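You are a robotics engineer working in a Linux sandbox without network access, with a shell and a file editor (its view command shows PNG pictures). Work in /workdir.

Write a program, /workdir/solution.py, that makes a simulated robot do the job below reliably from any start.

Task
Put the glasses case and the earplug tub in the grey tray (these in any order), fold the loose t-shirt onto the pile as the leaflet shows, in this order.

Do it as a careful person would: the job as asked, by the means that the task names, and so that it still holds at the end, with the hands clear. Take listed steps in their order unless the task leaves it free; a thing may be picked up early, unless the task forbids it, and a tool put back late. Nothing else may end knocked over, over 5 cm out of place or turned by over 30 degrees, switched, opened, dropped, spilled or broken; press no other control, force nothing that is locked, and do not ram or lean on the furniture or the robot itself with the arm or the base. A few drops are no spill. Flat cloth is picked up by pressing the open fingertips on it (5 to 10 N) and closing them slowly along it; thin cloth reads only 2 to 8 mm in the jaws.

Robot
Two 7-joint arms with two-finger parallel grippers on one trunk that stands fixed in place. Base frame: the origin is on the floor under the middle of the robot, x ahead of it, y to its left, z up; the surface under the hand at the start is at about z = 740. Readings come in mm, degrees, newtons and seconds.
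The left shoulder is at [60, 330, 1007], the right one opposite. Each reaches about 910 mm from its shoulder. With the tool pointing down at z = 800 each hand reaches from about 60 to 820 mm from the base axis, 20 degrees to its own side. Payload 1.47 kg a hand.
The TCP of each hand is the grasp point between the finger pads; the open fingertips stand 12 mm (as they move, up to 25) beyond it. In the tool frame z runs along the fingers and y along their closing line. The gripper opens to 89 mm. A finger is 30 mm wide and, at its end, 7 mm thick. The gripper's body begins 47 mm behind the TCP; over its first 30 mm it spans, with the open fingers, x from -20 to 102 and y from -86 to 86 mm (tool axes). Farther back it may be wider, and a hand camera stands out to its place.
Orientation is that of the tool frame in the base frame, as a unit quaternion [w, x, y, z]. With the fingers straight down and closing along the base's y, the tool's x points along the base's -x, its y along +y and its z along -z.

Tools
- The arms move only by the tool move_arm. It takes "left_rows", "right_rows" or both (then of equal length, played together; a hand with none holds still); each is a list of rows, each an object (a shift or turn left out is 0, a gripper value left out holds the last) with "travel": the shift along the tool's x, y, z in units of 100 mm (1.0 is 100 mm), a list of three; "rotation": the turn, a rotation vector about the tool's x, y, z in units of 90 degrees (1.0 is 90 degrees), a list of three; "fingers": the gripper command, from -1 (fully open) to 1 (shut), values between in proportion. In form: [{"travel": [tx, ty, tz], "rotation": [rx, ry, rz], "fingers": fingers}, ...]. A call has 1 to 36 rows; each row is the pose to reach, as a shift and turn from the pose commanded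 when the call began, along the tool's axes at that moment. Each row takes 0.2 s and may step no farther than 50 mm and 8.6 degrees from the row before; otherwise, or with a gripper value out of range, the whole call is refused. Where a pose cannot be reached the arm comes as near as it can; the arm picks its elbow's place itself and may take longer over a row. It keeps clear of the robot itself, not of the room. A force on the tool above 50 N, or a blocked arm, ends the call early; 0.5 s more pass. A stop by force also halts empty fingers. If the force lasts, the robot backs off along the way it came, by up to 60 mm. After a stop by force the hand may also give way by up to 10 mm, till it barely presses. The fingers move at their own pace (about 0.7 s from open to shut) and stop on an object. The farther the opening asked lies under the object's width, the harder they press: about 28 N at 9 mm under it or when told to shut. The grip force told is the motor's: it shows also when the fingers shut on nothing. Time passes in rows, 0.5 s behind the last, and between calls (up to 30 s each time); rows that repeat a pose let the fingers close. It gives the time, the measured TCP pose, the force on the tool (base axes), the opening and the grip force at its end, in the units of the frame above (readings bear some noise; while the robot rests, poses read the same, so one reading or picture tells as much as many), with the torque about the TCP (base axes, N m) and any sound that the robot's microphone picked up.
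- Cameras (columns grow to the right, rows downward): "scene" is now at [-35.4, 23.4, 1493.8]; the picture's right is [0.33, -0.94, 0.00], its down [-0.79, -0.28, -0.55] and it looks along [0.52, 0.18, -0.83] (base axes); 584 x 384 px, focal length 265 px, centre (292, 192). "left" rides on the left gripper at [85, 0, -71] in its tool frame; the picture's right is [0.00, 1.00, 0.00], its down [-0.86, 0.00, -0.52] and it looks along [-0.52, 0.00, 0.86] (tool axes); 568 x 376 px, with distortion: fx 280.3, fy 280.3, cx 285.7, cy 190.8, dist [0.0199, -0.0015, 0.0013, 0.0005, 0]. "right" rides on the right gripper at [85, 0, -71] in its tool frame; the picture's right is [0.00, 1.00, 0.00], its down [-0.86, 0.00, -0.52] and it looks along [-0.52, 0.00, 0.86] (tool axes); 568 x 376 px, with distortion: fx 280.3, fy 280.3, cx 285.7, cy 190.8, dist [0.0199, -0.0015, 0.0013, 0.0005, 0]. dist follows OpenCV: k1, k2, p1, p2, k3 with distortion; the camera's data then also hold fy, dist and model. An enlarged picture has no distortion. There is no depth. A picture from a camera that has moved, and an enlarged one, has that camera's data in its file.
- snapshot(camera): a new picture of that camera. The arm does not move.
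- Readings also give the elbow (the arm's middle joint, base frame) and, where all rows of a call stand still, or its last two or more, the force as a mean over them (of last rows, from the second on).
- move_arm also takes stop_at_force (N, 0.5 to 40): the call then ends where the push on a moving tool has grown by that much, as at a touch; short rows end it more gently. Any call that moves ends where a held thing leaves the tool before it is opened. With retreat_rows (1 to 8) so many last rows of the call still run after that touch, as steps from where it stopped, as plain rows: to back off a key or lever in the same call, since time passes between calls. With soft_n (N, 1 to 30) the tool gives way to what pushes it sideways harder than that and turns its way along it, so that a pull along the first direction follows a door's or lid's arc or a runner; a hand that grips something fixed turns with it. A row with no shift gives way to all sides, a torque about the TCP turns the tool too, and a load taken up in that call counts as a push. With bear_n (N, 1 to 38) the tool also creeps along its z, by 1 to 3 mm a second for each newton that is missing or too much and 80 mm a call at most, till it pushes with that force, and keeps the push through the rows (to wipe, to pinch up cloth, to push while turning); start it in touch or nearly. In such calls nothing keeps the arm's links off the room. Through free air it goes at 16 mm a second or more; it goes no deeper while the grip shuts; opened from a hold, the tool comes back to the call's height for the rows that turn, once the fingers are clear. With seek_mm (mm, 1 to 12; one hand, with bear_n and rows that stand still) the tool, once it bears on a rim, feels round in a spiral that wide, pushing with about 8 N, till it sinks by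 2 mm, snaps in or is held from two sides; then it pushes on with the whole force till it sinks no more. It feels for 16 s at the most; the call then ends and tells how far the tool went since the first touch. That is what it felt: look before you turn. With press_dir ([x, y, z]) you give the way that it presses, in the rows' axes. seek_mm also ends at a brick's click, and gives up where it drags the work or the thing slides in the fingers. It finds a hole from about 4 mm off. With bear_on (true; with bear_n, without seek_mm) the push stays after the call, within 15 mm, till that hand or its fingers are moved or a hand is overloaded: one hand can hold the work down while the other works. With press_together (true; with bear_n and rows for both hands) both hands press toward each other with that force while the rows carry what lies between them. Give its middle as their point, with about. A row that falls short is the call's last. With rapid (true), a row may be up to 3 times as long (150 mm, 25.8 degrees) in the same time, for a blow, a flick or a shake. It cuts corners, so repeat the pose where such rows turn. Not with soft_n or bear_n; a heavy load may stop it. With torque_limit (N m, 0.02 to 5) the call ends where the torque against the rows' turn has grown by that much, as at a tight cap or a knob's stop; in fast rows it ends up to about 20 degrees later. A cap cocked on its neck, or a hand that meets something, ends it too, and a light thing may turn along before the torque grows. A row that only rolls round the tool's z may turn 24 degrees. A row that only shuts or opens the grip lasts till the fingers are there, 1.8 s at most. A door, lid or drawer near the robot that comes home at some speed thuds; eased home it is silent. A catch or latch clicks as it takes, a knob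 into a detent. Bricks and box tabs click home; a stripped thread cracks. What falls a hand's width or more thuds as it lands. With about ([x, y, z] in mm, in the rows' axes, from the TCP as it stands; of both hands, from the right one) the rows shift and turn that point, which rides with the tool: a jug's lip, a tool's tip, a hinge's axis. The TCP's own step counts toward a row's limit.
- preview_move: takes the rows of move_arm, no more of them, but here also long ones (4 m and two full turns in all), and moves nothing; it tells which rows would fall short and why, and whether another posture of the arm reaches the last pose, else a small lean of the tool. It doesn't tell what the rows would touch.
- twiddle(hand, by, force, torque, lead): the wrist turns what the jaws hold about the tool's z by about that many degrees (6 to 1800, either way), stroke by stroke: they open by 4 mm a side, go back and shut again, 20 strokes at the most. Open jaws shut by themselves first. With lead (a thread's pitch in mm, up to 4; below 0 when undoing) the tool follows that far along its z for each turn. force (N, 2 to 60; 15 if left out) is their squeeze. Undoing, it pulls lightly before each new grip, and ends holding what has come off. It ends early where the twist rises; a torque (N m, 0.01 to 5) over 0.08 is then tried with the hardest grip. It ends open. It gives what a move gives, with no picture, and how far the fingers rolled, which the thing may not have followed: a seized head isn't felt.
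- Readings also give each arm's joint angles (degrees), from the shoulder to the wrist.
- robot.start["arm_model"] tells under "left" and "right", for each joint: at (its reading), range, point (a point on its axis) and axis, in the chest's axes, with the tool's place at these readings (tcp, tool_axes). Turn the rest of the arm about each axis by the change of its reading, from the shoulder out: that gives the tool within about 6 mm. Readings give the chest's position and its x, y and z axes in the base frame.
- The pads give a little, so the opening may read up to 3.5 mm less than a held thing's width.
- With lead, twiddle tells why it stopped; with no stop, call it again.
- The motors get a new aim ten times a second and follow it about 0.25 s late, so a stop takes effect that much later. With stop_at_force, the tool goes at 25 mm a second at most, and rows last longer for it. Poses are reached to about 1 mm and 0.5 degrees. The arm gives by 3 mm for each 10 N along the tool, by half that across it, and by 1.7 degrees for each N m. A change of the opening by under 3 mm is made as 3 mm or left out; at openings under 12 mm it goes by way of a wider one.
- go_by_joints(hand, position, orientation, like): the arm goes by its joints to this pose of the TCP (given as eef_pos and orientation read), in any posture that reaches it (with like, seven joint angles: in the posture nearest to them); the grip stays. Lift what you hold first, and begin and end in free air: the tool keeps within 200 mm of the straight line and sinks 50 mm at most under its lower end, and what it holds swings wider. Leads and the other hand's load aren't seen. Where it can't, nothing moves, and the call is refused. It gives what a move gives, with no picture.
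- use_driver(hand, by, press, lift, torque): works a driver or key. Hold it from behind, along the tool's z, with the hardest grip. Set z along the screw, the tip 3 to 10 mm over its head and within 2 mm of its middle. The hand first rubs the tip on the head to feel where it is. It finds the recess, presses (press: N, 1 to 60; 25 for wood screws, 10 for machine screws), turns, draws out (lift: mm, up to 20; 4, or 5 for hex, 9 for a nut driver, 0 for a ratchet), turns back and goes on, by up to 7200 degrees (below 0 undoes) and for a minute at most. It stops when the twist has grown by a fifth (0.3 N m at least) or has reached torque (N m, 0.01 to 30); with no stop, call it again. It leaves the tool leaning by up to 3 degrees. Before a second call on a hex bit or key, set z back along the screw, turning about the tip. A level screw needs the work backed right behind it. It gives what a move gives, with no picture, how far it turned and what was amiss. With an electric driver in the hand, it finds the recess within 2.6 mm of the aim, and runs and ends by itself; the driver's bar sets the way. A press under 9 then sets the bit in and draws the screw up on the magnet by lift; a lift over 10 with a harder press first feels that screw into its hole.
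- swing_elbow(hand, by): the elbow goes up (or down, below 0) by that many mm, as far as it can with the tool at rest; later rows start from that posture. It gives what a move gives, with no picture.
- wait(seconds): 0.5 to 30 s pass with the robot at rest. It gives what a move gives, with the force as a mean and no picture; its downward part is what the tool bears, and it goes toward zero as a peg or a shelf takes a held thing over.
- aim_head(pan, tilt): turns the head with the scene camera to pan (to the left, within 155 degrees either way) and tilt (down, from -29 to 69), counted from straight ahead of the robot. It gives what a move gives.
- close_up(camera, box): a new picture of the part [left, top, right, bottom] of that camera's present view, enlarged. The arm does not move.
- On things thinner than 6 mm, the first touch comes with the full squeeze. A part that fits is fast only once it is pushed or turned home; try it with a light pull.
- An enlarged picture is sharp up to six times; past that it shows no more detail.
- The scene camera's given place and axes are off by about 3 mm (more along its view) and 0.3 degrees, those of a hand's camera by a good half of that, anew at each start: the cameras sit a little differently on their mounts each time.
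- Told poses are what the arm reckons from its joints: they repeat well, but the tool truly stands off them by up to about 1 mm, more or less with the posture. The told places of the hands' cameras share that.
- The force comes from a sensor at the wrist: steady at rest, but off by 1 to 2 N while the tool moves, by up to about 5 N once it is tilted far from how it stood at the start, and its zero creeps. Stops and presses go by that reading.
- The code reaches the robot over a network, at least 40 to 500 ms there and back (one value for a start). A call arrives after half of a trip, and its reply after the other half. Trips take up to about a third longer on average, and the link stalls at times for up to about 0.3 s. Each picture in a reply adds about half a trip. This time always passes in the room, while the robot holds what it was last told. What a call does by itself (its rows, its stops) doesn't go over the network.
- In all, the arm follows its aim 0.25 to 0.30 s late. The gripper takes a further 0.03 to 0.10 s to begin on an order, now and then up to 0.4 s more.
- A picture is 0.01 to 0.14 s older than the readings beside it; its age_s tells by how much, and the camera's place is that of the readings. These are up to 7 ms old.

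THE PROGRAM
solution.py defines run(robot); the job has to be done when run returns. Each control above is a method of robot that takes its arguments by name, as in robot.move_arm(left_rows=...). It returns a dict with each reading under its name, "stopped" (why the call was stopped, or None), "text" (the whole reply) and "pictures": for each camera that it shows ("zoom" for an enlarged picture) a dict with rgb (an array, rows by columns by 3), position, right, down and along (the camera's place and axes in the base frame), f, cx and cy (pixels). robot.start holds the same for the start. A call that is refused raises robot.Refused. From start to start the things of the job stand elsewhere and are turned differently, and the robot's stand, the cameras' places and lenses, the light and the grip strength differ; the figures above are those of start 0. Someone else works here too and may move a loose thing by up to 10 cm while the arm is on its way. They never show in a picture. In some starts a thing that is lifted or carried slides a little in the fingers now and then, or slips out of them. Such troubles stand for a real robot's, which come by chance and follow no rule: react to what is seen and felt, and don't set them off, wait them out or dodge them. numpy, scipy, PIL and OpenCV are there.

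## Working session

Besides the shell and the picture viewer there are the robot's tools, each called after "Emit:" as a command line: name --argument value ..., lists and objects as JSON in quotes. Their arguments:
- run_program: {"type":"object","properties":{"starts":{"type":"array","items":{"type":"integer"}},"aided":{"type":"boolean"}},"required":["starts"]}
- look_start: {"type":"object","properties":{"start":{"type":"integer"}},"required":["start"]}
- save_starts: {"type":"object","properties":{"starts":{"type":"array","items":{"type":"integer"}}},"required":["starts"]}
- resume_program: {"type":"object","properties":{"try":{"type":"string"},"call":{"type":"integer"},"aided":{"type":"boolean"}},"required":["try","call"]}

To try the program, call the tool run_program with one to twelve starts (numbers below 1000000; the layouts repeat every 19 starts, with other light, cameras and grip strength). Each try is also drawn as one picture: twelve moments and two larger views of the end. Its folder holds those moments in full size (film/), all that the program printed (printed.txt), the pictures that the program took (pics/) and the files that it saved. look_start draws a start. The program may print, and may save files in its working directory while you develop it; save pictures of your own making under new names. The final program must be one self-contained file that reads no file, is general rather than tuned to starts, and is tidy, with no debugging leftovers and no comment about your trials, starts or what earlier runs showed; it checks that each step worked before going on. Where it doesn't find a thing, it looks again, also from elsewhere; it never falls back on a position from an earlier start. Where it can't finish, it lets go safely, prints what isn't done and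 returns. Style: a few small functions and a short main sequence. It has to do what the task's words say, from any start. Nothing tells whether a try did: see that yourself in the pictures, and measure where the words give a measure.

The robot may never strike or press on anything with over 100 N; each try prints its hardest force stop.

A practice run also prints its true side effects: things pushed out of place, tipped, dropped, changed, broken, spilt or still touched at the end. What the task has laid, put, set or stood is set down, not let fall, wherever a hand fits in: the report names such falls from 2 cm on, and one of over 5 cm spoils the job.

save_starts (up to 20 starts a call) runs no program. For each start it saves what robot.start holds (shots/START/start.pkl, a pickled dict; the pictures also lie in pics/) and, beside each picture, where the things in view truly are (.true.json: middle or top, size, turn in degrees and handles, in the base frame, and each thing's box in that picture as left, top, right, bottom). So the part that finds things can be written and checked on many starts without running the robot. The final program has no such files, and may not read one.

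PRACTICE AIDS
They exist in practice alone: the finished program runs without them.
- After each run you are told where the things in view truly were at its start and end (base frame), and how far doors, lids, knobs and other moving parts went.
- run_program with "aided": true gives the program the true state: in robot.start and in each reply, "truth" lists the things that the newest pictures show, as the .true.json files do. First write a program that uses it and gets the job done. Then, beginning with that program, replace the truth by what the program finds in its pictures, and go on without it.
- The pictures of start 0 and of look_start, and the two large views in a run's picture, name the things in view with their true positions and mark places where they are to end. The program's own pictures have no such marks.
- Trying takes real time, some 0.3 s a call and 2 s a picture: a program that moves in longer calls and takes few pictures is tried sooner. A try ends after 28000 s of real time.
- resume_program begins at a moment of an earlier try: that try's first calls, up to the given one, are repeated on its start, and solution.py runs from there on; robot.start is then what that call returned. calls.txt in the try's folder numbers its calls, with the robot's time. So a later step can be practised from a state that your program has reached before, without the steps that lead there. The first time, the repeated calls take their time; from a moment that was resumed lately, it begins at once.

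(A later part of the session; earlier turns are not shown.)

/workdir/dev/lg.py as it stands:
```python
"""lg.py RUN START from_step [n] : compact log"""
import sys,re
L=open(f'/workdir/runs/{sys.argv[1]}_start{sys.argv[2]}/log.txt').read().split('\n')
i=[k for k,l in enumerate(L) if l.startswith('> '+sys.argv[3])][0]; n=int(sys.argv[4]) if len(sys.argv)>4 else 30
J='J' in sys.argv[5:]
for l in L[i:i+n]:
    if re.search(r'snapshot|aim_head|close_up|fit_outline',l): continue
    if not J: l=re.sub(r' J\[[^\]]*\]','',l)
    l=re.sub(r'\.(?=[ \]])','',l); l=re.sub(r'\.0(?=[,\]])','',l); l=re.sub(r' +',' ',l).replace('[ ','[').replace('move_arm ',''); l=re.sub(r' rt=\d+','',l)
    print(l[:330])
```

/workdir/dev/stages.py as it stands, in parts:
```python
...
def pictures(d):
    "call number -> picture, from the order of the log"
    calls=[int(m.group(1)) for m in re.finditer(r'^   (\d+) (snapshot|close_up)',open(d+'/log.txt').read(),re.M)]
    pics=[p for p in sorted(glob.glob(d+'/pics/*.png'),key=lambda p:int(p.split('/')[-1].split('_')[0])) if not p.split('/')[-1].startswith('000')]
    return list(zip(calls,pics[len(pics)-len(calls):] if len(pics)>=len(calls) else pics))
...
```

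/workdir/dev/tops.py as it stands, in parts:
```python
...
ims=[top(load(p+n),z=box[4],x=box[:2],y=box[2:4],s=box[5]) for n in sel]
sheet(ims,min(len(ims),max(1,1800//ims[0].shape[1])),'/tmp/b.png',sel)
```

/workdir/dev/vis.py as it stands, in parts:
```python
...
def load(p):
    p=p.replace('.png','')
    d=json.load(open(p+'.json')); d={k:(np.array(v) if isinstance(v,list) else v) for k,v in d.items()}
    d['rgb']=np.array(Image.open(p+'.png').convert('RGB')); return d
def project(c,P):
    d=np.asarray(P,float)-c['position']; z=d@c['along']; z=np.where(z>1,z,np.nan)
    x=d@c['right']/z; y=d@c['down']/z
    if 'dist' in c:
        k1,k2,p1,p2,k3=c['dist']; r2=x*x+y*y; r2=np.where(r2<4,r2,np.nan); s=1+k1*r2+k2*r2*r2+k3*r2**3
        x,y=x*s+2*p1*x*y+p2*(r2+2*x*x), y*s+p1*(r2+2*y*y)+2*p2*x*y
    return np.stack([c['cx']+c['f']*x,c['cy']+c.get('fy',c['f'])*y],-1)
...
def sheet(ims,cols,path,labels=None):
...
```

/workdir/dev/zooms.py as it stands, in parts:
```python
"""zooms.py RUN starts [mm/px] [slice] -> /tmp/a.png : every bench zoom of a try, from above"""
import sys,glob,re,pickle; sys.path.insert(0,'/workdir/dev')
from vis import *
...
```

View /tmp/a.png

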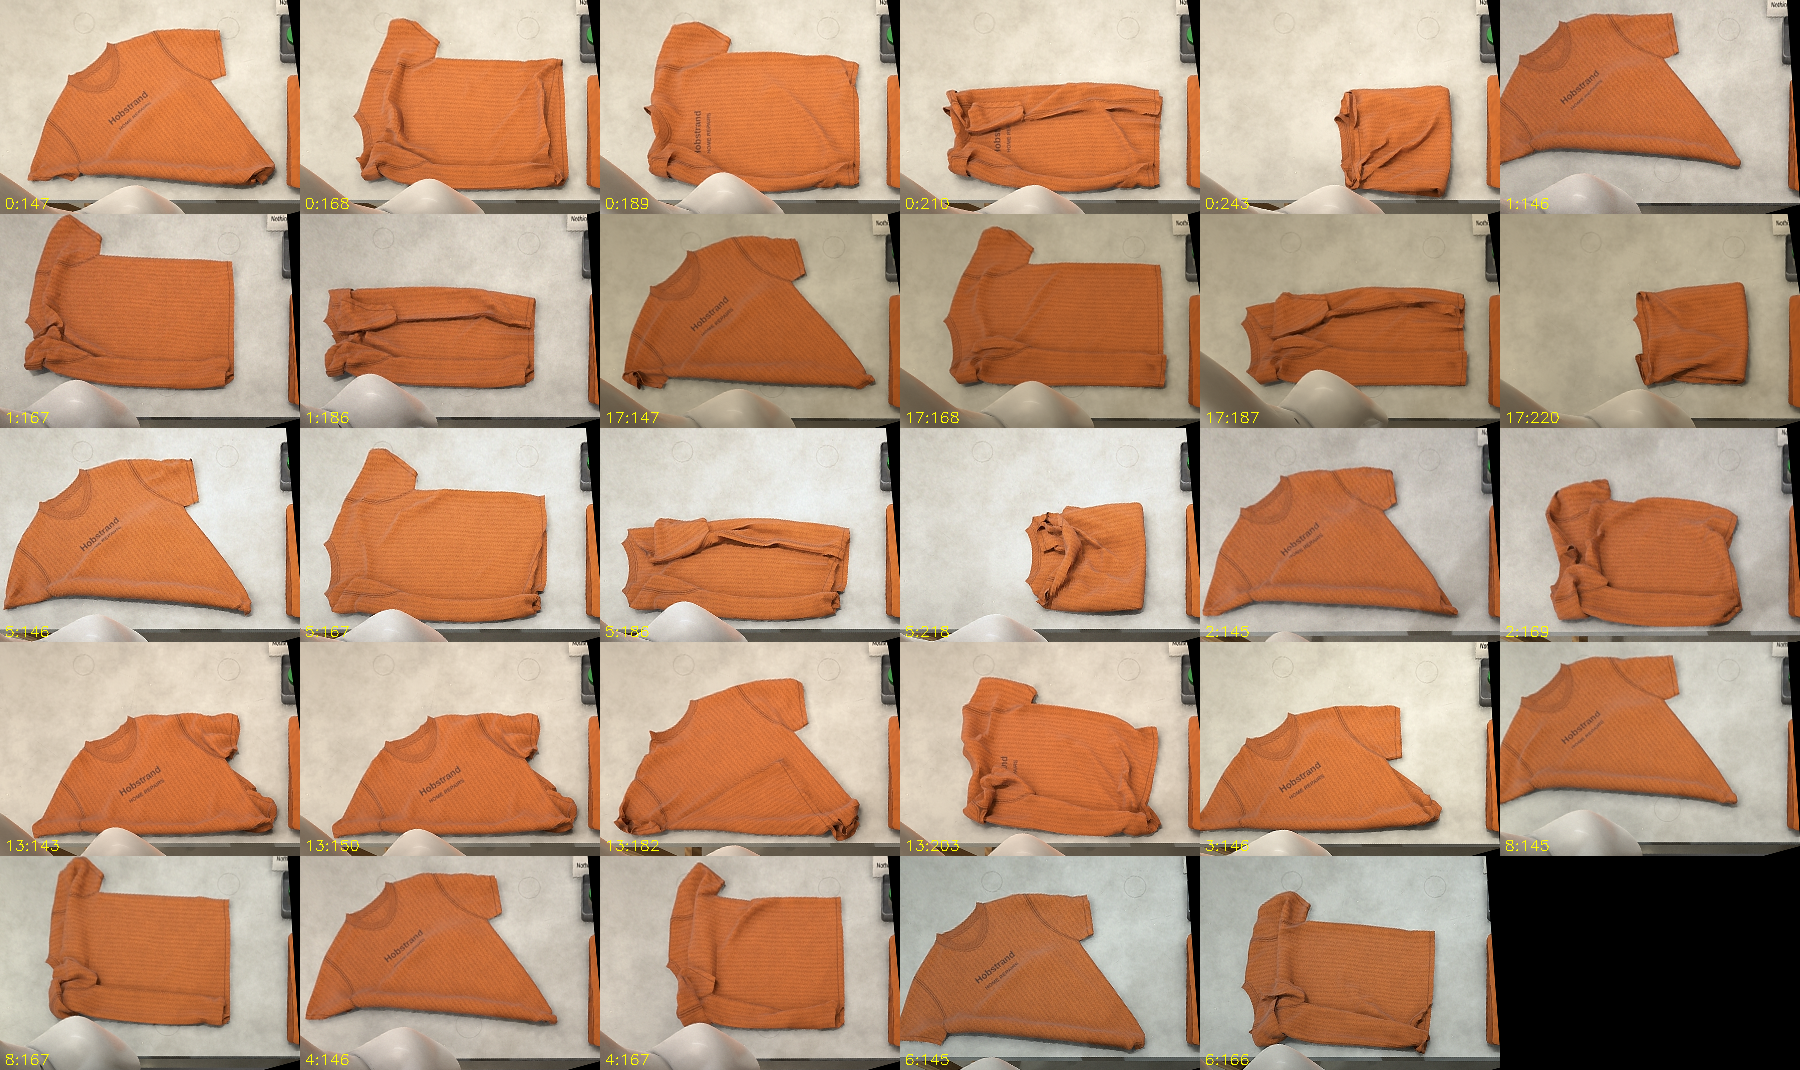

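```bash
cd /workdir; cat > dev/relief.py <<'E'
"""relief.py RUN name starts [mm/px] -> /tmp/b.png : picture and stereo height map"""
import sys,glob,re,pickle; sys.path.insert(0,'/workdir/dev')
from vis import *
def pictures(d):
    calls=[int(m.group(1)) for m in re.finditer(r'^   (\d+) (snapshot|close_up)',open(d+'/log.txt').read(),re.M)]
    pics=[p for p in sorted(glob.glob(d+'/pics/*.png'),key=lambda p:int(p.split('/')[-1].split('_')[0])) if not p.split('/')[-1].startswith('000')]
    return list(zip(calls,pics[len(pics)-len(calls):] if len(pics)>=len(calls) else pics))
def relief(cs,x,y,z0,s=1.5):
    X,Y=np.meshgrid(np.arange(x[1],x[0],-s),np.arange(y[1],y[0],-s),indexing='ij'); zs=np.arange(z0-6,z0+76,2.0); cost=[]; rgbs=[]
    G=[]
    for c in cs:
        g=np.log(c['rgb'].astype(np.float32).sum(2)+30); g=cv2.GaussianBlur(g,(0,0),0.6); g=g-cv2.GaussianBlur(g,(0,0),4); G.append(g/np.sqrt(cv2.GaussianBlur(g*g,(0,0),4)+1e-5))
    for z in zs:
        W=[];R=[]
        for c,g in zip(cs,G):
            uv=np.nan_to_num(project(c,np.stack([X,Y,np.full_like(X,z)],-1)),nan=-10).astype(np.float32)-0.5
            W.append(cv2.remap(g,uv,None,cv2.INTER_CUBIC)); R.append(cv2.remap(c['rgb'],uv,None,cv2.INTER_CUBIC))
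        cost.append(cv2.GaussianBlur(np.var(W,axis=0),(0,0),3.0)); rgbs.append(np.median(R,axis=0).astype(np.uint8))
    k=cv2.medianBlur(np.argmin(cost,0).astype(np.uint8),7); rgb=np.take_along_axis(np.array(rgbs),k[None,...,None].astype(int),0)[0]
    return zs[k]-z0,rgb
if __name__=='__main__':
    run,name=sys.argv[1:3]; S=float(sys.argv[4]) if len(sys.argv)>4 else 1.5; ims=[];L=[]
    for st in sys.argv[3].split(','):
        d=f'/workdir/runs/{st}' if 'start' in st else f'/workdir/runs/{run}_start{st}'
        for nm in name.split(','):
          for at in re.findall(rf'stereo {nm} (\d+)',open(d+'/log.txt').read()):
            cs=[load(p) for c,p in pictures(d) if c>int(at)][:4]; m=np.mean([c['position'] for c in cs],0)
            if nm=='pile': cx,cy=m[0],m[1]-145; x,y,z0=(cx-220,cx+220),(cy-190,cy+190),779
            elif nm=='packet': cx,cy=m[0]-155,m[1]; x,y,z0=(cx-180,cx+180),(cy-220,cy+220),740
            else: cx,cy=m[0]-155,m[1]-80; x,y,z0=(cx-180,cx+180),(cy-370,cy+380),740
            h,rgb=relief(cs,x,y,z0,S); r,g,b=np.moveaxis(rgb.astype(float),-1,0); mask=(g<0.72*r)&(b<0.56*r)&(r>40)
            mask=cv2.erode(mask.astype(np.uint8),np.ones((3,3)))>0
            col=cv2.applyColorMap(np.clip(h*255/60,0,255).astype(np.uint8),cv2.COLORMAP_TURBO)[...,::-1]*mask[...,None]
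            if nm=='pile': cv2.rectangle(rgb,(int(47/S),int(39/S)),(int(333/S),int(401/S)),(0,0,255),1)
            col=np.ascontiguousarray(col); col[:8,:240]=cv2.applyColorMap((np.arange(240)//40*40+20).astype(np.uint8)[None].repeat(8,0),cv2.COLORMAP_TURBO)[...,::-1][:,:col.shape[1]]
            hh=h[mask&(h>6)] if nm=='pile' else h[mask]
            ims.append(np.hstack([rgb,col])); L.append(f"{st} med{np.median(hh):.0f} p95 {np.percentile(hh,95):.0f} p99 {np.percentile(hh,99):.0f}")
    sheet(ims,max(1,2000//max(i.shape[1] for i in ims)),'/tmp/b.png',L); print(L)
E
time python3 dev/relief.py 028 strip,packet 5,17,1,0; grep -h "print_contrast\|size\|find_shirt" runs/028_start{0,1,5,17,13,3}/log.txt | tr '\n' ' '
```

```text
['5 med14 p95 32 p99 58', '5 med30 p95 56 p99 62', '17 med10 p95 34 p99 54', '17 med26 p95 40 p99 58', '1 med10 p95 30 p99 56', '0 med12 p95 46 p99 64', '0 med24 p95 48 p99 66']
  = find_shirt F([672. 625.],-140.5)   = print_contrast 0.07   = find_shirt F([421. 731.],-88.6)   = find_shirt F([449. 795.],-90.0)   size 659 327   size 352 334   = find_shirt F([681. 621.],-139.6)   = print_contrast 0.23   = find_shirt F([453. 739.],-92.2)   size 635 300   = find_shirt F([668. 611.],-140.1)   = print_contrast 0.23   = find_shirt F([424. 722.],-90.4)   size 682 306   size 365 323   = find_shirt F([631. 696.],-136.7)   = print_contrast 0.23   = find_shirt F([400. 771.],-88.1)   size 678 296   size 344 306   = find_shirt None   = find_shirt F([674. 681.],-137.2)   = print_contrast 0.06   = find_shirt None   = find_shirt F([568. 543.],-138.8)   = print_contrast 0.28 
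real	0m8.397s
user	0m8.847s
sys	0m0.606s
```

View /tmp/b.png

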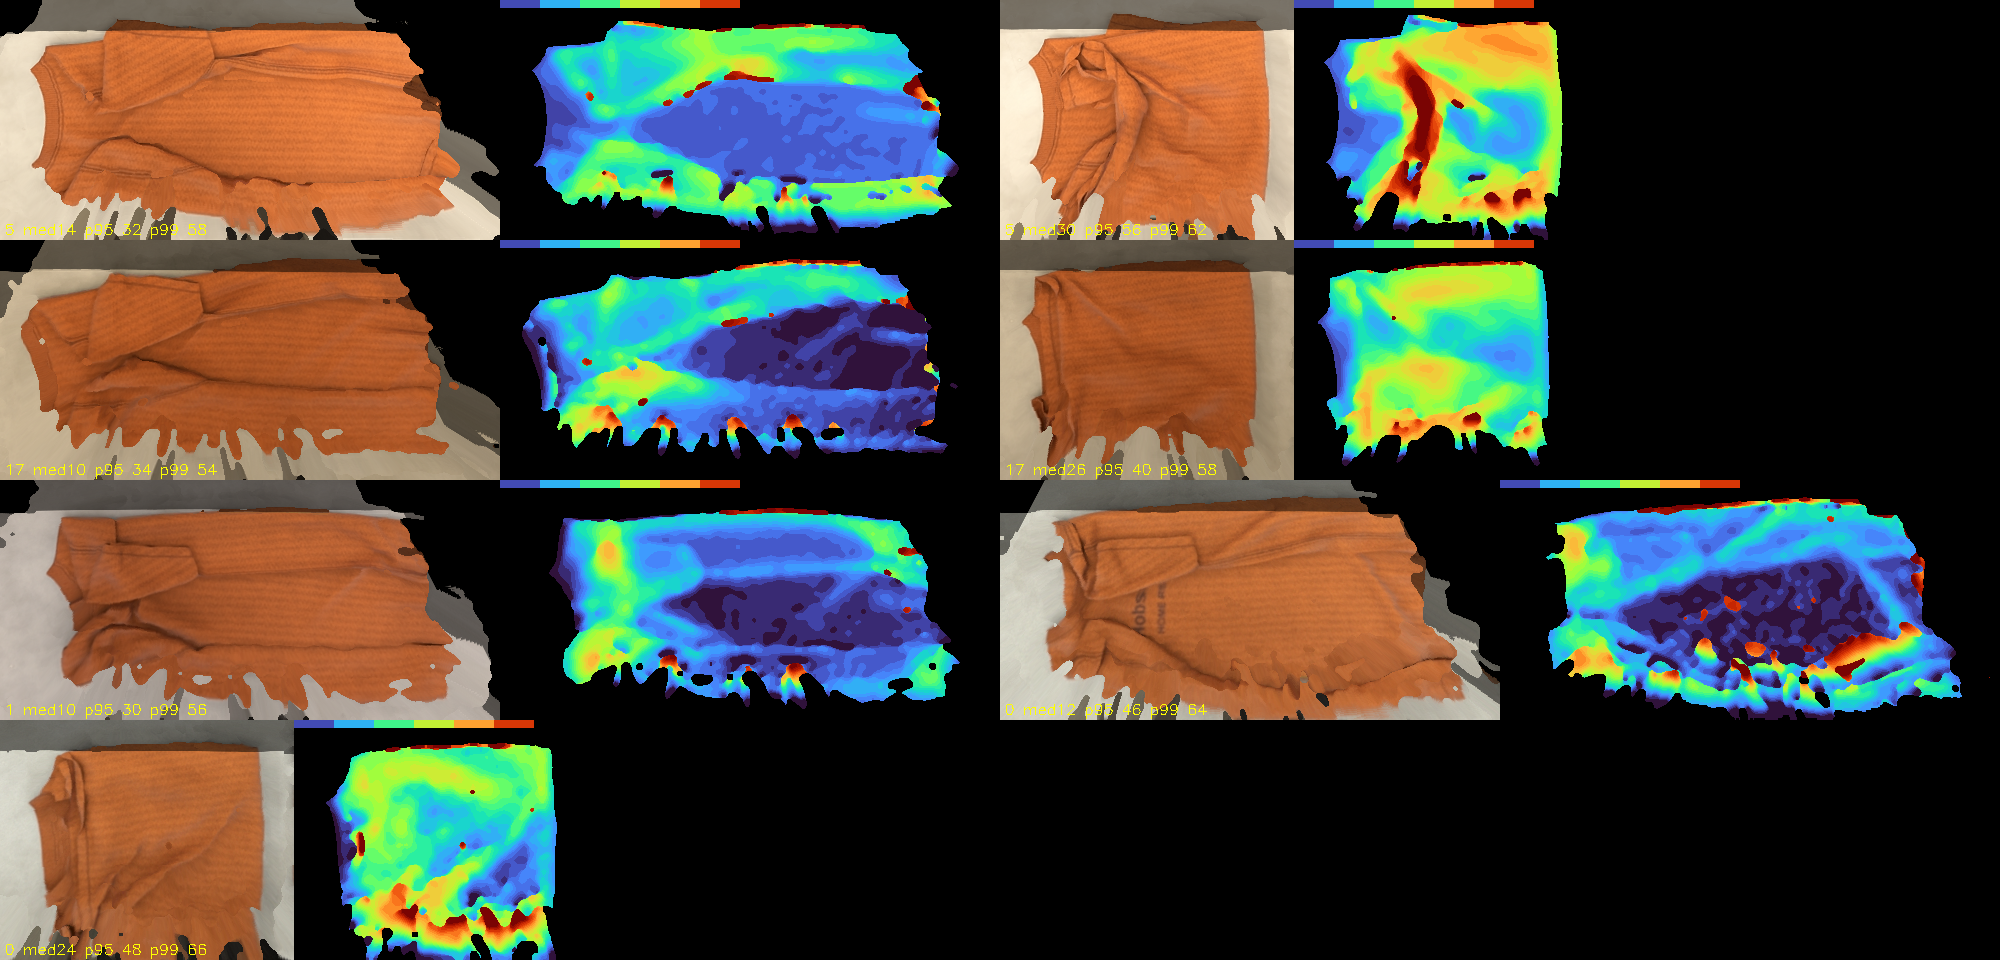

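```bash
cd /workdir; for s in 5 17 1; do python3 dev/lg.py 028 $s pinch_end 0 >/dev/null 2>&1; python3 dev/lg.py 028 $s fold_hem 48 | sed -n '/size/,$p' | grep -v "measure_strip\|^ [0-9]* n[0-9]* t=[0-9.]* |l \[\(45\|44\|28\|27\)[0-9] \(39\|40\|69\|70\)[0-9] 10" | cut -c1-200 | head -17; echo; done; python3 - <<'E'
import sys,glob; sys.path.insert(0,'/workdir/dev')
from relief import *
ims=[];L=[]
for st in (5,17,0,1):
    d=f'/workdir/runs/028_start{st}'; at=int(re.findall(r'stereo strip (\d+)',open(d+'/log.txt').read())[0])
    for p in [p for c,p in pictures(d) if c>at][4:7]: ims.append(load(p)['rgb']); L.append(f"{st}:{p.split('/')[-1]}")
sheet(ims,3,'/tmp/a.png',L)
E
```

```text
 size 682 306
 = end_point [526 46]
 = end_point [312 74]
 168 n9 t=361.1 |l [528 47 897] F[0 0 -1] w39.6 |r [313 75 896] F[-0 -0 -0] w40.0 
 = end_point [526 40]
 = end_point [304 70]
 171 n4 t=363.9 |l [526 40 772] F[-0 0 0] w47.6 |r [304 72 774] F[-0 -1 1] w48.0 
 172 n7 t=366.2 |l [526 41 766] F[-2 2 8] w48.8 |r [304 74 770] F[-1 0 7] w48.4 
 173 n3 t=369.0 |l [529 42 768] F[-1 3 11] w2.8 |r [305 72 768] F[-0 0 5] w1.6 
 = pinch_end ([415 57],223.59)
 174 n16 t=373.9 |l [530 24 1067] F[-0 -0 -1] w2.4 |r [302 32 1071] F[0 -0 -0] w1.6 
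 176 n15 t=379.7 |l [544 355 793] F[-0 -0 -0] w2.4 |r [310 357 792] F[-0 -0 -0] w1.6 
 177 n1 t=381.2 |l [544 354 793] F[-0 0 -0] w39.6 |r [310 357 792] F[0 -0 -0] w39.6 
 178 n3 t=382.8 |l [544 371 827] F[-1 0 -0] w39.6 |r [310 374 826] F[-0 -0 -0] w39.6 
 179 n2 t=384.8 |l [544 371 913] F[0 0 -0] w39.6 |r [310 373 913] F[0 -0 -0] w39.6 
> lay_on_pile @179 F([448 -208],0.3)
 180 n1 t=386.1 |l [544 371 914] F[-0 0 -0] w39.6 |r [310 372 913] F[0 0 0] w39.6 

 size 678 296
 = end_point [544 106]
 = end_point [316 100]
 168 n10 t=331.6 |l [543 106 893] F[0 -0 0] w40.0 |r [315 100 893] F[-0 0 -0] w40.4 
 = end_point [546 110]
 = end_point [322 104]
 171 n4 t=333.7 |l [546 113 772] F[0 0 0] w48.0 |r [321 106 773] F[-0 0 -1] w48.4 
 172 n7 t=335.7 |l [547 112 767] F[-2 1 8] w48.4 |r [322 108 765] F[-1 2 7] w49.2 
 173 n8 t=343.8 |l [548 112 769] F[0 1 10] w8.0 |r [323 110 768] F[-0 2 12] w8.0 
 = pinch_end ([434 109],224.08)
 174 n15 t=347.4 |l [548 137 1067] F[0 0 -0] w3.6 |r [320 136 1066] F[0 0 -1] w3.2 
 175 n1 t=348.3 |l [551 137 1074] F[0 -0 0] w3.6 |r [318 136 1074] F[-0 0 -0] w3.2 
 177 n15 t=353.6 |l [549 455 793] F[0 -0 0] w3.6 |r [313 442 788] F[-0 -0 0] w3.2 
 178 n1 t=355.7 |l [549 455 793] F[0 0 0] w39.6 |r [313 442 788] F[-0 0 -0] w40.0 
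 179 n3 t=357.1 |l [551 473 827] F[0 -0 -0] w39.6 |r [313 460 821] F[-0 0 -0] w40.4 
 180 n2 t=358.3 |l [550 472 914] F[0 -0 -0] w39.6 |r [314 458 909] F[0 0 -0] w40.4 
> lay_on_pile @180 F([400 -102],-0.1)

 size 635 300
 = end_point [532 38]
 = end_point [316 42]
 167 n9 t=323.7 |l [533 38 894] F[-0 0 0] w39.9 |r [316 42 893] F[0 0 0] w39.9 
 = end_point [520 34]
 = end_point [312 38]
 170 n4 t=326.6 |l [520 37 773] F[0 0 0] w47.9 |r [312 41 773] F[0 0 0] w47.9 
 171 n7 t=328.7 |l [521 37 767] F[-2 1 8] w48.6 |r [313 44 766] F[-1 1 7] w49.0 
 172 n3 t=335.2 |l [523 37 769] F[-0 3 10] w4.6 |r [314 45 768] F[0 3 9] w0.4 
 = pinch_end ([416 38],208.62)
 173 n17 t=339.3 |l [524 -24 1068] F[-0 0 -1] w3.4 |r [311 -15 1068] F[0 0 0] w0.0 
 174 n1 t=340.6 |r [311 -17 1068] F[0 -0 0] w39.9 
 175 n1 t=341.5 |r [309 -15 1074] F[0 0 0] w39.9 
 176 n10 t=345.0 |r [289 -449 1123] F[0 0 0] w39.9 
 177 n1 t=346.1 |l [526 -23 1075] F[-0 -0 -0] w3.4 
 178 n22 t=351.4 |l [505 325 804] F[-0 0 1] w3.4 
 179 n1 t=352.7 |l [505 325 804] F[0 1 0] w39.5 
```

View /tmp/a.png

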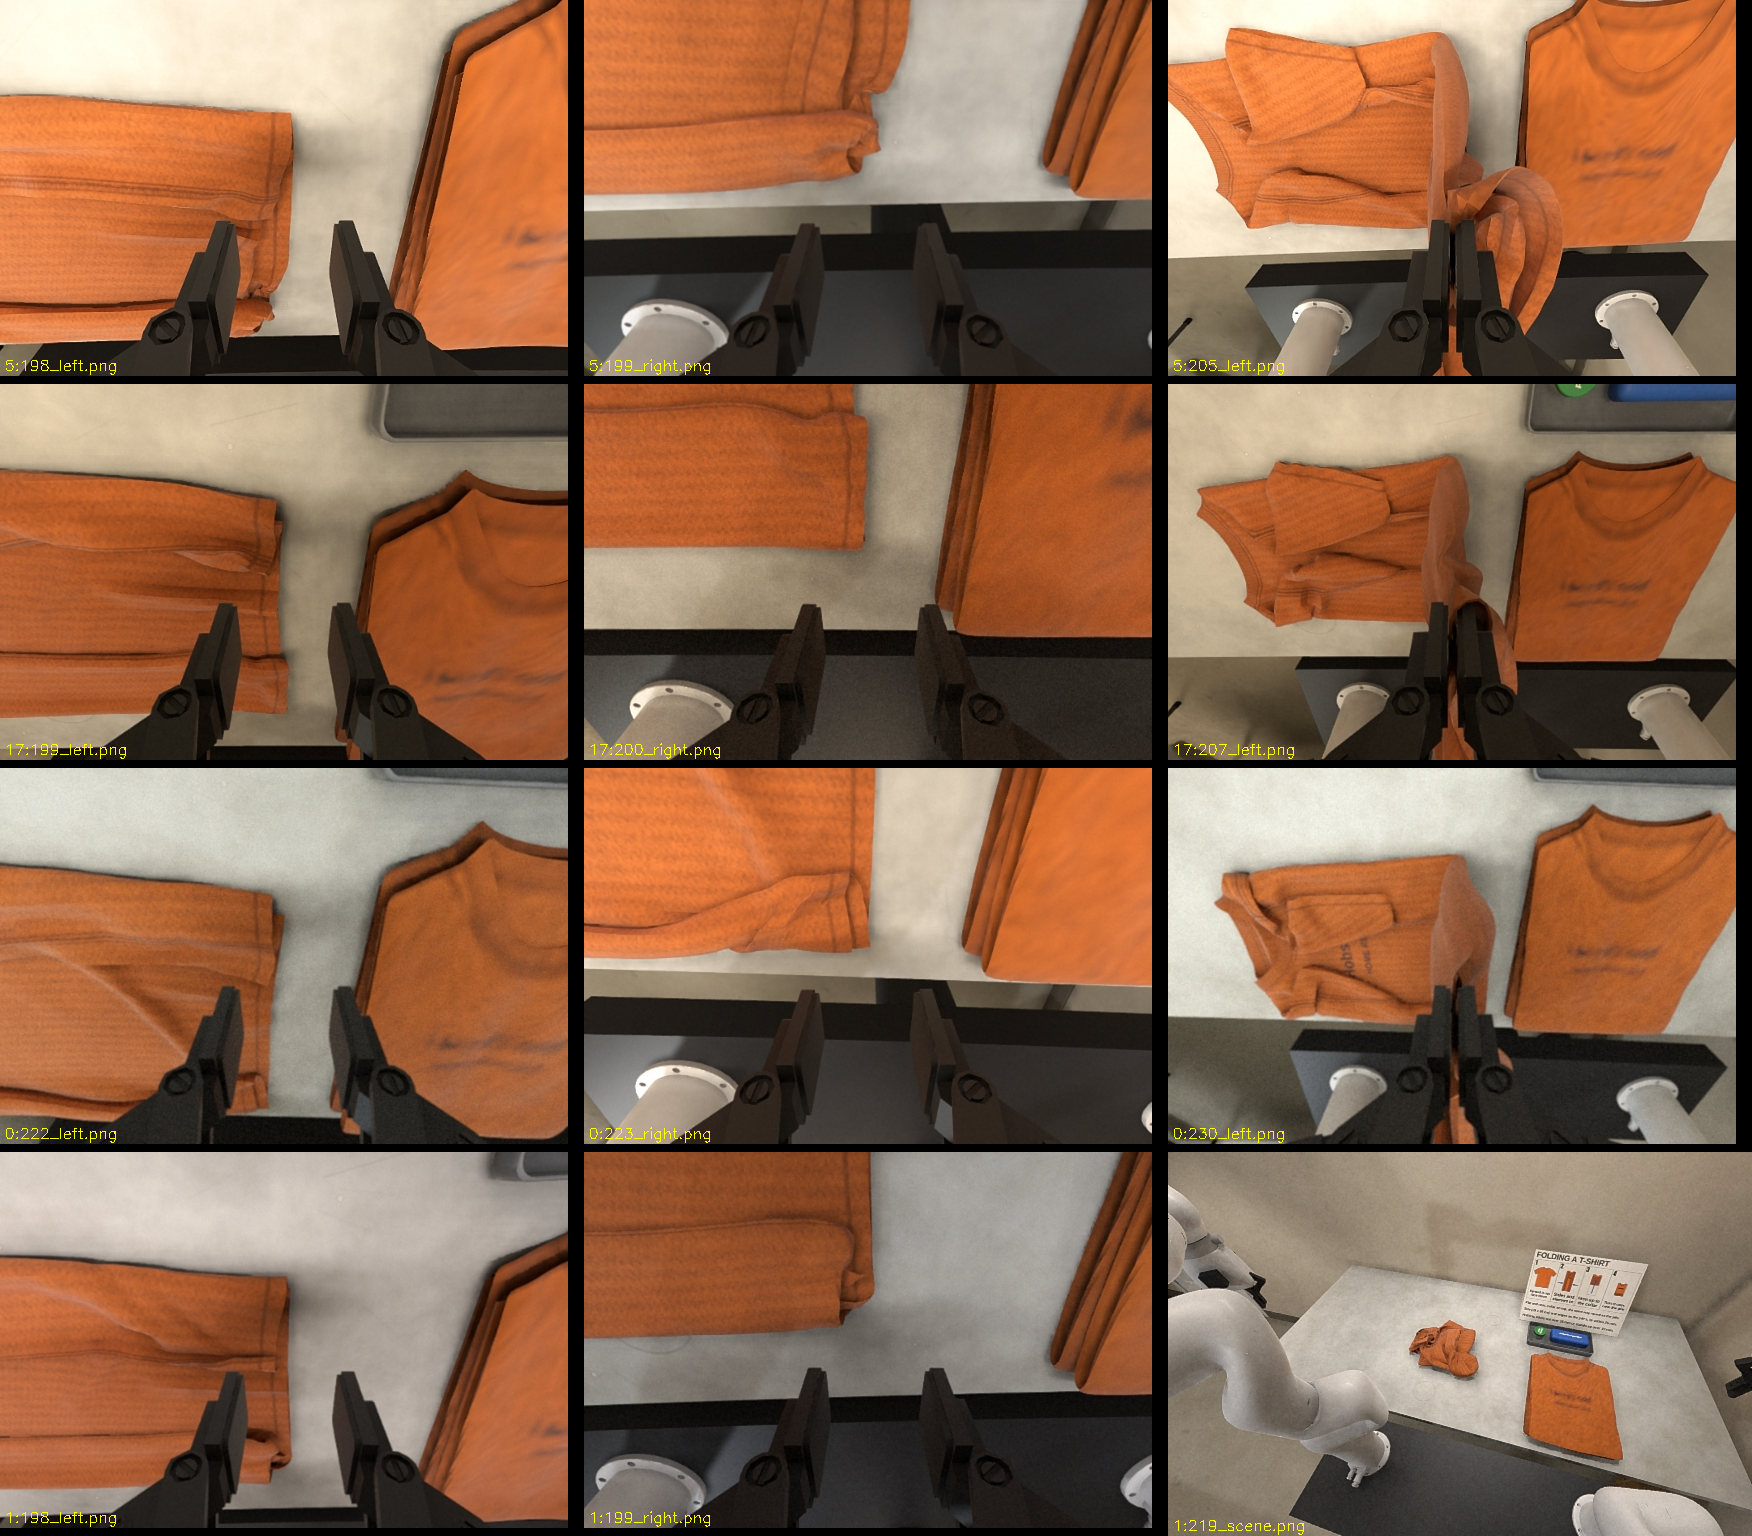

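```bash
cd /workdir; python3 dev/lg.py 028 17 fold_hem 80 J | sed -n '/pinch_end/,$p' | cut -c1-260 | grep -v "^ [0-9]* n[0-9] t=[0-9.]* |l [^|]*$" | head -24; echo;  python3 dev/lg.py 028 0 lay_on_pile 80 J | sed -n '/size/,$p' | cut -c1-300 | head -10; echo; python3 dev/lg.py 028 5 lay_on_pile 80 J | sed -n '/size/,$p' | cut -c1-300 | head -20; cat dev/kin.py
```

```text
 = pinch_end ([434 109],224.08)
 174 n15 t=347.4 |l [548 137 1067] F[0 0 -0] w3.6 J[-11 11 36 89 -6 82 26] |r [320 136 1066] F[0 0 -1] w3.2 J[36 14 29 86 -6 84 65] 
 175 n1 t=348.3 |l [551 137 1074] F[0 -0 0] w3.6 J[-10 12 36 88 -7 83 27] |r [318 136 1074] F[-0 0 -0] w3.2 J[36 12 29 86 -6 83 65] 
 177 n15 t=353.6 |l [549 455 793] F[0 -0 0] w3.6 J[-65 35 54 118 -39 47 12] |r [313 442 788] F[-0 -0 0] w3.2 J[61 68 19 55 -29 30 86] 
 178 n1 t=355.7 |l [549 455 793] F[0 0 0] w39.6 J[-65 35 54 118 -39 47 12] |r [313 442 788] F[-0 0 -0] w40.0 J[61 68 19 55 -29 29 86] 
 179 n3 t=357.1 |l [551 473 827] F[0 -0 -0] w39.6 J[-68 32 57 116 -34 51 7] |r [313 460 821] F[-0 0 -0] w40.4 J[62 67 19 55 -30 25 87] 
 180 n2 t=358.3 |l [550 472 914] F[0 -0 -0] w39.6 J[-75 24 66 112 -25 61 2] |r [314 458 909] F[0 0 -0] w40.4 J[61 59 21 55 -27 32 84] 
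> lay_on_pile @180 F([400 -102],-0.1)
> measure_strip @180 F([400 -102],-0.1) 362.00
 181 n1 t=359.1 |l [550 473 914] F[0 0 0] w39.6 J[-76 24 66 112 -25 61 1] |r [314 460 910] F[0 0 -0] w40.4 J[61 59 21 55 -27 33 84] 
 182 n17 t=363.2 |l [450 400 1054] F[0 0 0] w39.6 J[-76 -30 52 118 24 82 -21] |r [446 -251 1054] F[-0 1 -0] w40.4 J[6 -17 5 120 2 77 0] 
 183 go_by_joints n0 t=364.1 |r [450 -250 1055] F[0 0 -0] w40.4 J[11 -16 0 119 0 77 2] 
 184 go_by_joints n0 t=366.4 |l [450 400 1054] F[0 0 0] w39.6 J[-10 -16 0 119 -0 77 -0] 
 185 n8 t=369.4 |l [280 699 1079] F[0 -0 0] w39.6 J[-29 -11 -27 109 -5 81 -15] |r [289 -449 1125] F[-0 0 -0] w40.4 J[-3 -43 -14 125 -10 96 -4] 
 truth {'top_z': 788, 'own_corners': [[523, 491, 755], [379, 489, 756], [395, 346, 751], [550, 389, 752]], 'neck': [419, 482, 742]}
 189 n8 t=374.0 |l [450 402 1055] F[0 0 0] w39.6 J[-10 -16 -1 119 -0 77 -0] |r [450 -252 1053] F[0 1 -1] w40.4 J[10 -16 1 119 0 77 1] 
 stereo packet 189
 198 n4 t=383.1 |l [450 400 1053] F[0 0 0] w39.6 J[-8 -16 -2 120 -1 76 1] |r [450 -250 1054] F[0 1 -1] w40.4 J[10 -16 1 119 0 77 1] 
 size 344 306
 = measure_strip (F([437 325],-87.1))
 = end_point [539 491]
 = end_point [315 478]
 199 n17 t=386.3 |l [508 464 942] F[-1 2 -2] w39.6 J[-10 2 -6 119 0 60 -11] |r [279 213 905] F[-1 0 -0] w40.4 J[29 20 48 117 -69 42 102] stopped in row 14 (left hand): the arm was blocked (arm near the other arm); the commanded pose is now the measured one NOT
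 200 n6 t=387.3 |l [521 467 934] F[0 0 1] w39.6 J[-10 4 -6 118 1 58 -13] |r [273 243 892] F[-0 0 -1] w40.4 J[37 27 45 112 -77 47 107] NOTE right hand out of reach, approached as far as the arm can: row 2 (row 2: the arm would meet the other arm; short by 21.0 

 size 352 334
 = measure_strip (F([426 309],-90.0))
 = end_point [554 464]
 = end_point [310 452]
 220 n17 t=456.8 |l [535 454 922] F[0 -0 0] w40.0 J[-126 -22 105 115 24 61 -30] |r [238 297 868] F[-2 -1 -2] w40.0 J[47 38 45 102 -88 57 114] NOTE left hand out of reach, approached as far as the arm can: row 15 (row 15: the arm would meet the other arm; short by 12.0 mm and 1.0 degrees) right hand 
 221 n4 t=458.1 |l [536 453 922] F[0 -0 0] w40.0 J[-126 -22 105 115 24 61 -31] |r [238 296 868] F[-2 -1 -2] w40.0 J[47 38 45 102 -88 58 114] NOTE left hand out of reach, approached as far as the arm can: row 2 (row 2: the arm would meet the other arm; short by 12.0 mm and 1.0 degrees) right hand out
 222 n4 t=460.0 |l [535 454 922] F[0 -0 0] w40.0 J[-126 -22 105 116 24 60 -31] |r [238 297 866] F[-2 -1 -2] w40.0 J[47 38 44 102 -88 57 114] NOTE left hand out of reach, approached as far as the arm can: row 2 (row 2: the arm would meet the other arm; short by 12.0 mm and 1.0 degrees) right hand out
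 223 n4 t=461.9 |l [537 453 921] F[-0 -0 0] w40.0 J[-126 -22 105 116 25 61 -31] |r [237 297 868] F[-2 -1 -2] w40.0 J[46 39 46 102 -88 58 114] NOTE left hand out of reach, approached as far as the arm can: row 2 (row 2: the arm would meet the other arm; short by 10.0 mm and 1.0 degrees) right hand ou
 224 n1 t=462.9 |l [537 453 921] F[-0 -0 0] w40.0 J[-126 -22 105 116 25 61 -31] |r [237 297 868] F[-2 -1 -2] w40.0 J[46 39 46 102 -88 58 114] 
 225 n1 t=463.9 |l [536 453 922] F[-0 -0 0] w40.0 J[-126 -22 105 115 24 61 -31] |r [238 296 870] F[-2 -1 -2] w40.0 J[46 38 46 102 -88 58 114] NOTE right hand out of reach, approached as far as the arm can: row 1 (row 1: the arm would meet the other arm; short by 40.0 mm and 1.0 degrees)

 size 365 323
 = measure_strip (F([456 236],-87.1))
 = end_point [561 409]
 = end_point [332 382]
 198 n15 t=420.1 |l [562 409 895] F[-0 0 -0] w39.6 J[11 12 -21 115 6 54 -10] |r [272 357 881] F[-1 -0 -1] w39.6 J[62 48 26 70 -46 58 76] 
 = end_point [548 412]
 = end_point [330 375]
 201 n4 t=423.0 |l [549 397 773] F[-0 0 -0] w55.5 J[12 24 -20 123 14 35 -15] |r [327 358 773] F[0 0 2] w55.5 J[59 64 25 56 -41 57 66] 
 202 n7 t=425.3 |l [550 396 766] F[-2 -1 8] w56.4 J[11 25 -18 123 15 34 -16] |r [328 359 771] F[-1 -2 8] w56.4 J[59 65 25 55 -41 57 66] 
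 203 n3 t=428.5 |l [552 394 768] F[-0 -2 10] w2.0 J[11 24 -19 123 14 34 -16] |r [330 360 773] F[0 -3 10] w4.4 J[59 65 24 55 -41 57 66] 
 = pinch_end ([440 379],221.49)
 204 n14 t=434.2 |l [564 188 1144] F[-0 0 -1] w2.0 J[-28 21 59 70 -18 99 30] |r [340 173 1143] F[0 0 -1] w4.4 J[39 25 34 59 -14 97 65] 
 205 n1 t=436.1 |l [560 185 1152] F[0 -0 -1] w2.0 J[-28 20 59 70 -17 99 30] |r [339 172 1151] F[-0 -0 -1] w4.4 J[40 25 33 57 -14 98 66] 
 206 n20 t=440.9 |l [237 -98 1144] F[-0 -0 -1] w2.0 J[-20 -9 80 89 8 93 151] |r [238 -320 1146] F[0 -0 -0] w4.4 J[27 -55 -10 127 -8 108 -71] 
 truth {'top_z': 1144, 'own_corners': [[228, -286, 727], [237, -317, 1134], [164, -97, 689], [191, -48, 813]], 'neck': [219, -110, 1067]}
 209 n28 t=448.4 |l [563 -96 823] F[-1 -0 -0] w2.0 J[-109 -58 129 72 44 70 110] |r [566 -319 825] F[-1 -1 0] w4.4 J[28 20 -27 119 13 43 -98] 
 truth {'top_z': 837, 'own_corners': [[225, -280, 720], [565, -316, 812], [200, -112, 693], [266, -38, 778]], 'neck': [511, -102, 802]}
 212 n1 t=450.9 |l [563 -96 823] F[-0 0 0] w39.6 J[-109 -58 129 72 44 69 110] |r [566 -319 825] F[0 -0 -0] w40.4 J[28 20 -27 119 13 43 -98] 
 213 n3 t=452.5 |l [582 -96 858] F[-0 0 -0] w40.0 J[-114 -59 129 62 43 77 111] |r [583 -318 858] F[0 -0 -0] w40.4 J[27 20 -28 113 11 50 -97] 
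 214 n2 t=453.8 |l [581 -96 913] F[-1 -0 -1] w39.6 J[-116 -56 129 57 40 83 113] |r [582 -319 914] F[0 -0 -0] w40.4 J[27 14 -28 110 8 58 -95] 
import numpy as np, pickle
from scipy.spatial.transform import Rotation as Rot
S=pickle.load(open('/workdir/shots/0/start.pkl','rb'))
def rod(a,t):
    K=np.array([[0,-a[2],a[1]],[a[2],0,-a[0]],[-a[1],a[0],0]]); return np.eye(3)+np.sin(t)*K+(1-np.cos(t))*K@K
class Arm:
    def __init__(s,h):
        m=S['arm_model'][h]; s.at=np.array(m['at']); s.rng=np.array(m['range']); s.pt=np.array(m['point'])+[0,0,1007]; s.ax=np.array(m['axis']); s.ax/=np.linalg.norm(s.ax,axis=1)[:,None]
        s.tcp=np.array(m['tcp'])+[0,0,1007]; s.R=np.array(m['tool_axes']).T
    def fk(s,q):
        R=np.eye(3); t=np.zeros(3); P=[];A=[]
        for i in range(7):
            P.append(R@s.pt[i]+t); A.append(R@s.ax[i])
            r=rod(s.ax[i],np.radians(q[i]-s.at[i])); t=R@(s.pt[i]-r@s.pt[i])+t; R=R@r
        return R@s.tcp+t,R@s.R,np.array(P),np.array(A)
    def ik(s,p,R,q=None,it=80):
        q=s.at.copy() if q is None else np.array(q,float); R=R.as_matrix()
        for _ in range(it):
            x,r,P,A=s.fk(q); e=np.r_[p-x,300*Rot.from_matrix(R@r.T).as_rotvec()]
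            if np.linalg.norm(e)<0.5: break
            J=np.r_[np.cross(A,x-P).T,300*A.T]; n=np.linalg.norm(e); e=e*min(1,80/n)
            W=np.ones(7)
            for _ in range(3):
                dq=np.degrees(W*((J*W).T@np.linalg.solve((J*W)@(J*W).T+100*np.eye(6),e)))
                bad=((q+dq<s.rng[:,0])|(q+dq>s.rng[:,1]))&(W>0)
                if not bad.any(): break
                W[bad]=0
            q=np.clip(q+dq,s.rng[:,0],s.rng[:,1])
        return q,0
    def solve(s,p,R,q=None):
        q,_=s.ik(np.array(p,float),R,q) if True else None
        x,r,_,_=s.fk(q); return q,np.linalg.norm(np.r_[p-x,300*Rot.from_matrix(R.as_matrix()@r.T).as_rotvec()])
```

```bash
cd /workdir; for s in 3 13; do python3 dev/lg.py 028 $s trail 42 | sed -n '/corner/,$p' | cut -c1-220 | head -19; done; python3 - <<'E'
import sys,glob; sys.path.insert(0,'/workdir/dev')
from relief import *
ims=[];L=[]
for st in (3,13,1):
    d=f'/workdir/runs/028_start{st}'; at=int(re.findall(r'> trail @(\d+)',open(d+'/log.txt').read())[0])
    for p in [p for c,p in pictures(d) if c>at][2:5]: ims.append(load(p)['rgb']); L.append(f"{st}:{p.split('/')[-1]}")
sheet(ims,3,'/tmp/a.png',L)
import json
for n in range(19):
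    t=json.load(open(f'/workdir/shots/{n}/pics/000_scene.true.json'))['things']; print(n,[x['centre'][:2] for x in t if x['name'].startswith('folded')][0],end='; ')
E
```

```text
 truth {'top_z': 815, 'own_corners': [[409, 288, 761], [445, 238, 759], [406, 280, 741], [422, 461, 741]], 'neck': [606, 343, 741]}
 93 n8 t=157.5 |l [452 400 1053] F[0 -0 -0] w88.7 |r [451 -250 1053] F[0 0 1] w66.5 
 = corner F([401 460],-41.8)
 94 n7 t=160.3 |l [402 459 894] F[0 0 0] w88.7 
 = corner F([395 458],-43.3)
 96 n4 t=162.0 |l [411 443 773] F[0 0 0] w42.3 
 97 n7 t=164.0 |l [411 443 767] F[-1 0 8] w42.8 
 98 n8 t=171.2 |l [412 443 768] F[-1 -2 10] w5.6 
 99 n6 t=173.1 |l [410 443 1009] F[-0 0 -1] w5.3 
 100 n35 t=180.7 |l [511 446 1285] F[-0 0 -0] w4.8 
 101 n9 t=183.2 |l [515 652 1094] F[0 -0 -0] w4.8 
> stretch_out @101 F([453 -260],-0.1)
 = corner F([488 90],100.4)
 103 n11 t=187.0 |r [487 90 897] F[0 0 0] w66.5 
 = corner F([482 78],101.5)
 105 n4 t=188.8 |r [478 99 772] F[-0 0 1] w42.3 
 106 n7 t=190.8 |r [478 100 768] F[-1 -1 8] w42.8 
 107 n8 t=198.4 |r [479 102 769] F[-2 -1 9] w6.5 
 108 n3 t=200.6 |r [477 99 878] F[-0 0 0] w3.2 
 truth {'top_z': 815, 'own_corners': [[476, 391, 761], [524, 352, 759], [476, 382, 741], [443, 562, 741]], 'neck': [652, 495, 741]}
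 93 n8 t=180.1 |l [450 400 1054] F[0 0 0] w88.9 |r [451 -250 1054] F[-0 -0 0] w66.2 
 = corner F([429 556],-29.9)
 94 n6 t=182.2 |l [428 557 894] F[0 -0 0] w88.9 
 = corner F([420 550],-29.6)
 96 n4 t=185.0 |l [440 540 773] F[0 0 0] w41.8 
 97 n7 t=187.2 |l [441 540 767] F[-2 -1 8] w42.1 
 98 n3 t=194.0 |l [442 539 768] F[0 -1 9] w5.8 
 99 n6 t=196.1 |l [438 539 1008] F[0 -0 -1] w5.0 
 100 n35 t=204.1 |l [546 486 1283] F[0 -0 -1] w4.7 
 101 n9 t=207.5 |l [548 691 1095] F[0 -0 -0] w4.7 
> stretch_out @101 F([501 -108],-0.1)
 = corner F([542 140],88.4)
 103 n11 t=211.0 |r [541 140 895] F[-0 0 -0] w66.2 
 = corner F([530 132],91.6)
 105 n4 t=213.3 |r [529 154 772] F[-1 1 0] w42.5 
 106 n7 t=215.6 |r [530 155 767] F[-2 -1 8] w42.8 
 107 n3 t=218.1 |r [531 156 768] F[-1 1 8] w4.7 
 108 n3 t=220.4 |r [528 153 877] F[-0 1 -0] w4.3 
0 [452.0, -114.0]; 1 [402.0, -264.0]; 2 [552.0, -214.0]; 3 [452.0, -264.0]; 4 [402.0, -214.0]; 5 [451.0, -210.0]; 6 [501.0, -241.0]; 7 [402.0, -214.0]; 8 [401.0, -262.0]; 9 [402.0, -264.0]; 10 [502.0, -264.0]; 11 [402.0, -264.0]; 12 [452.0, -214.0]; 13 [502.0, -114.0]; 14 [402.0, -164.0]; 15 [502.0, -264.0]; 16 [452.0, -214.0]; 17 [400.0, -105.0]; 18 [402.0, -264.0]; 
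```

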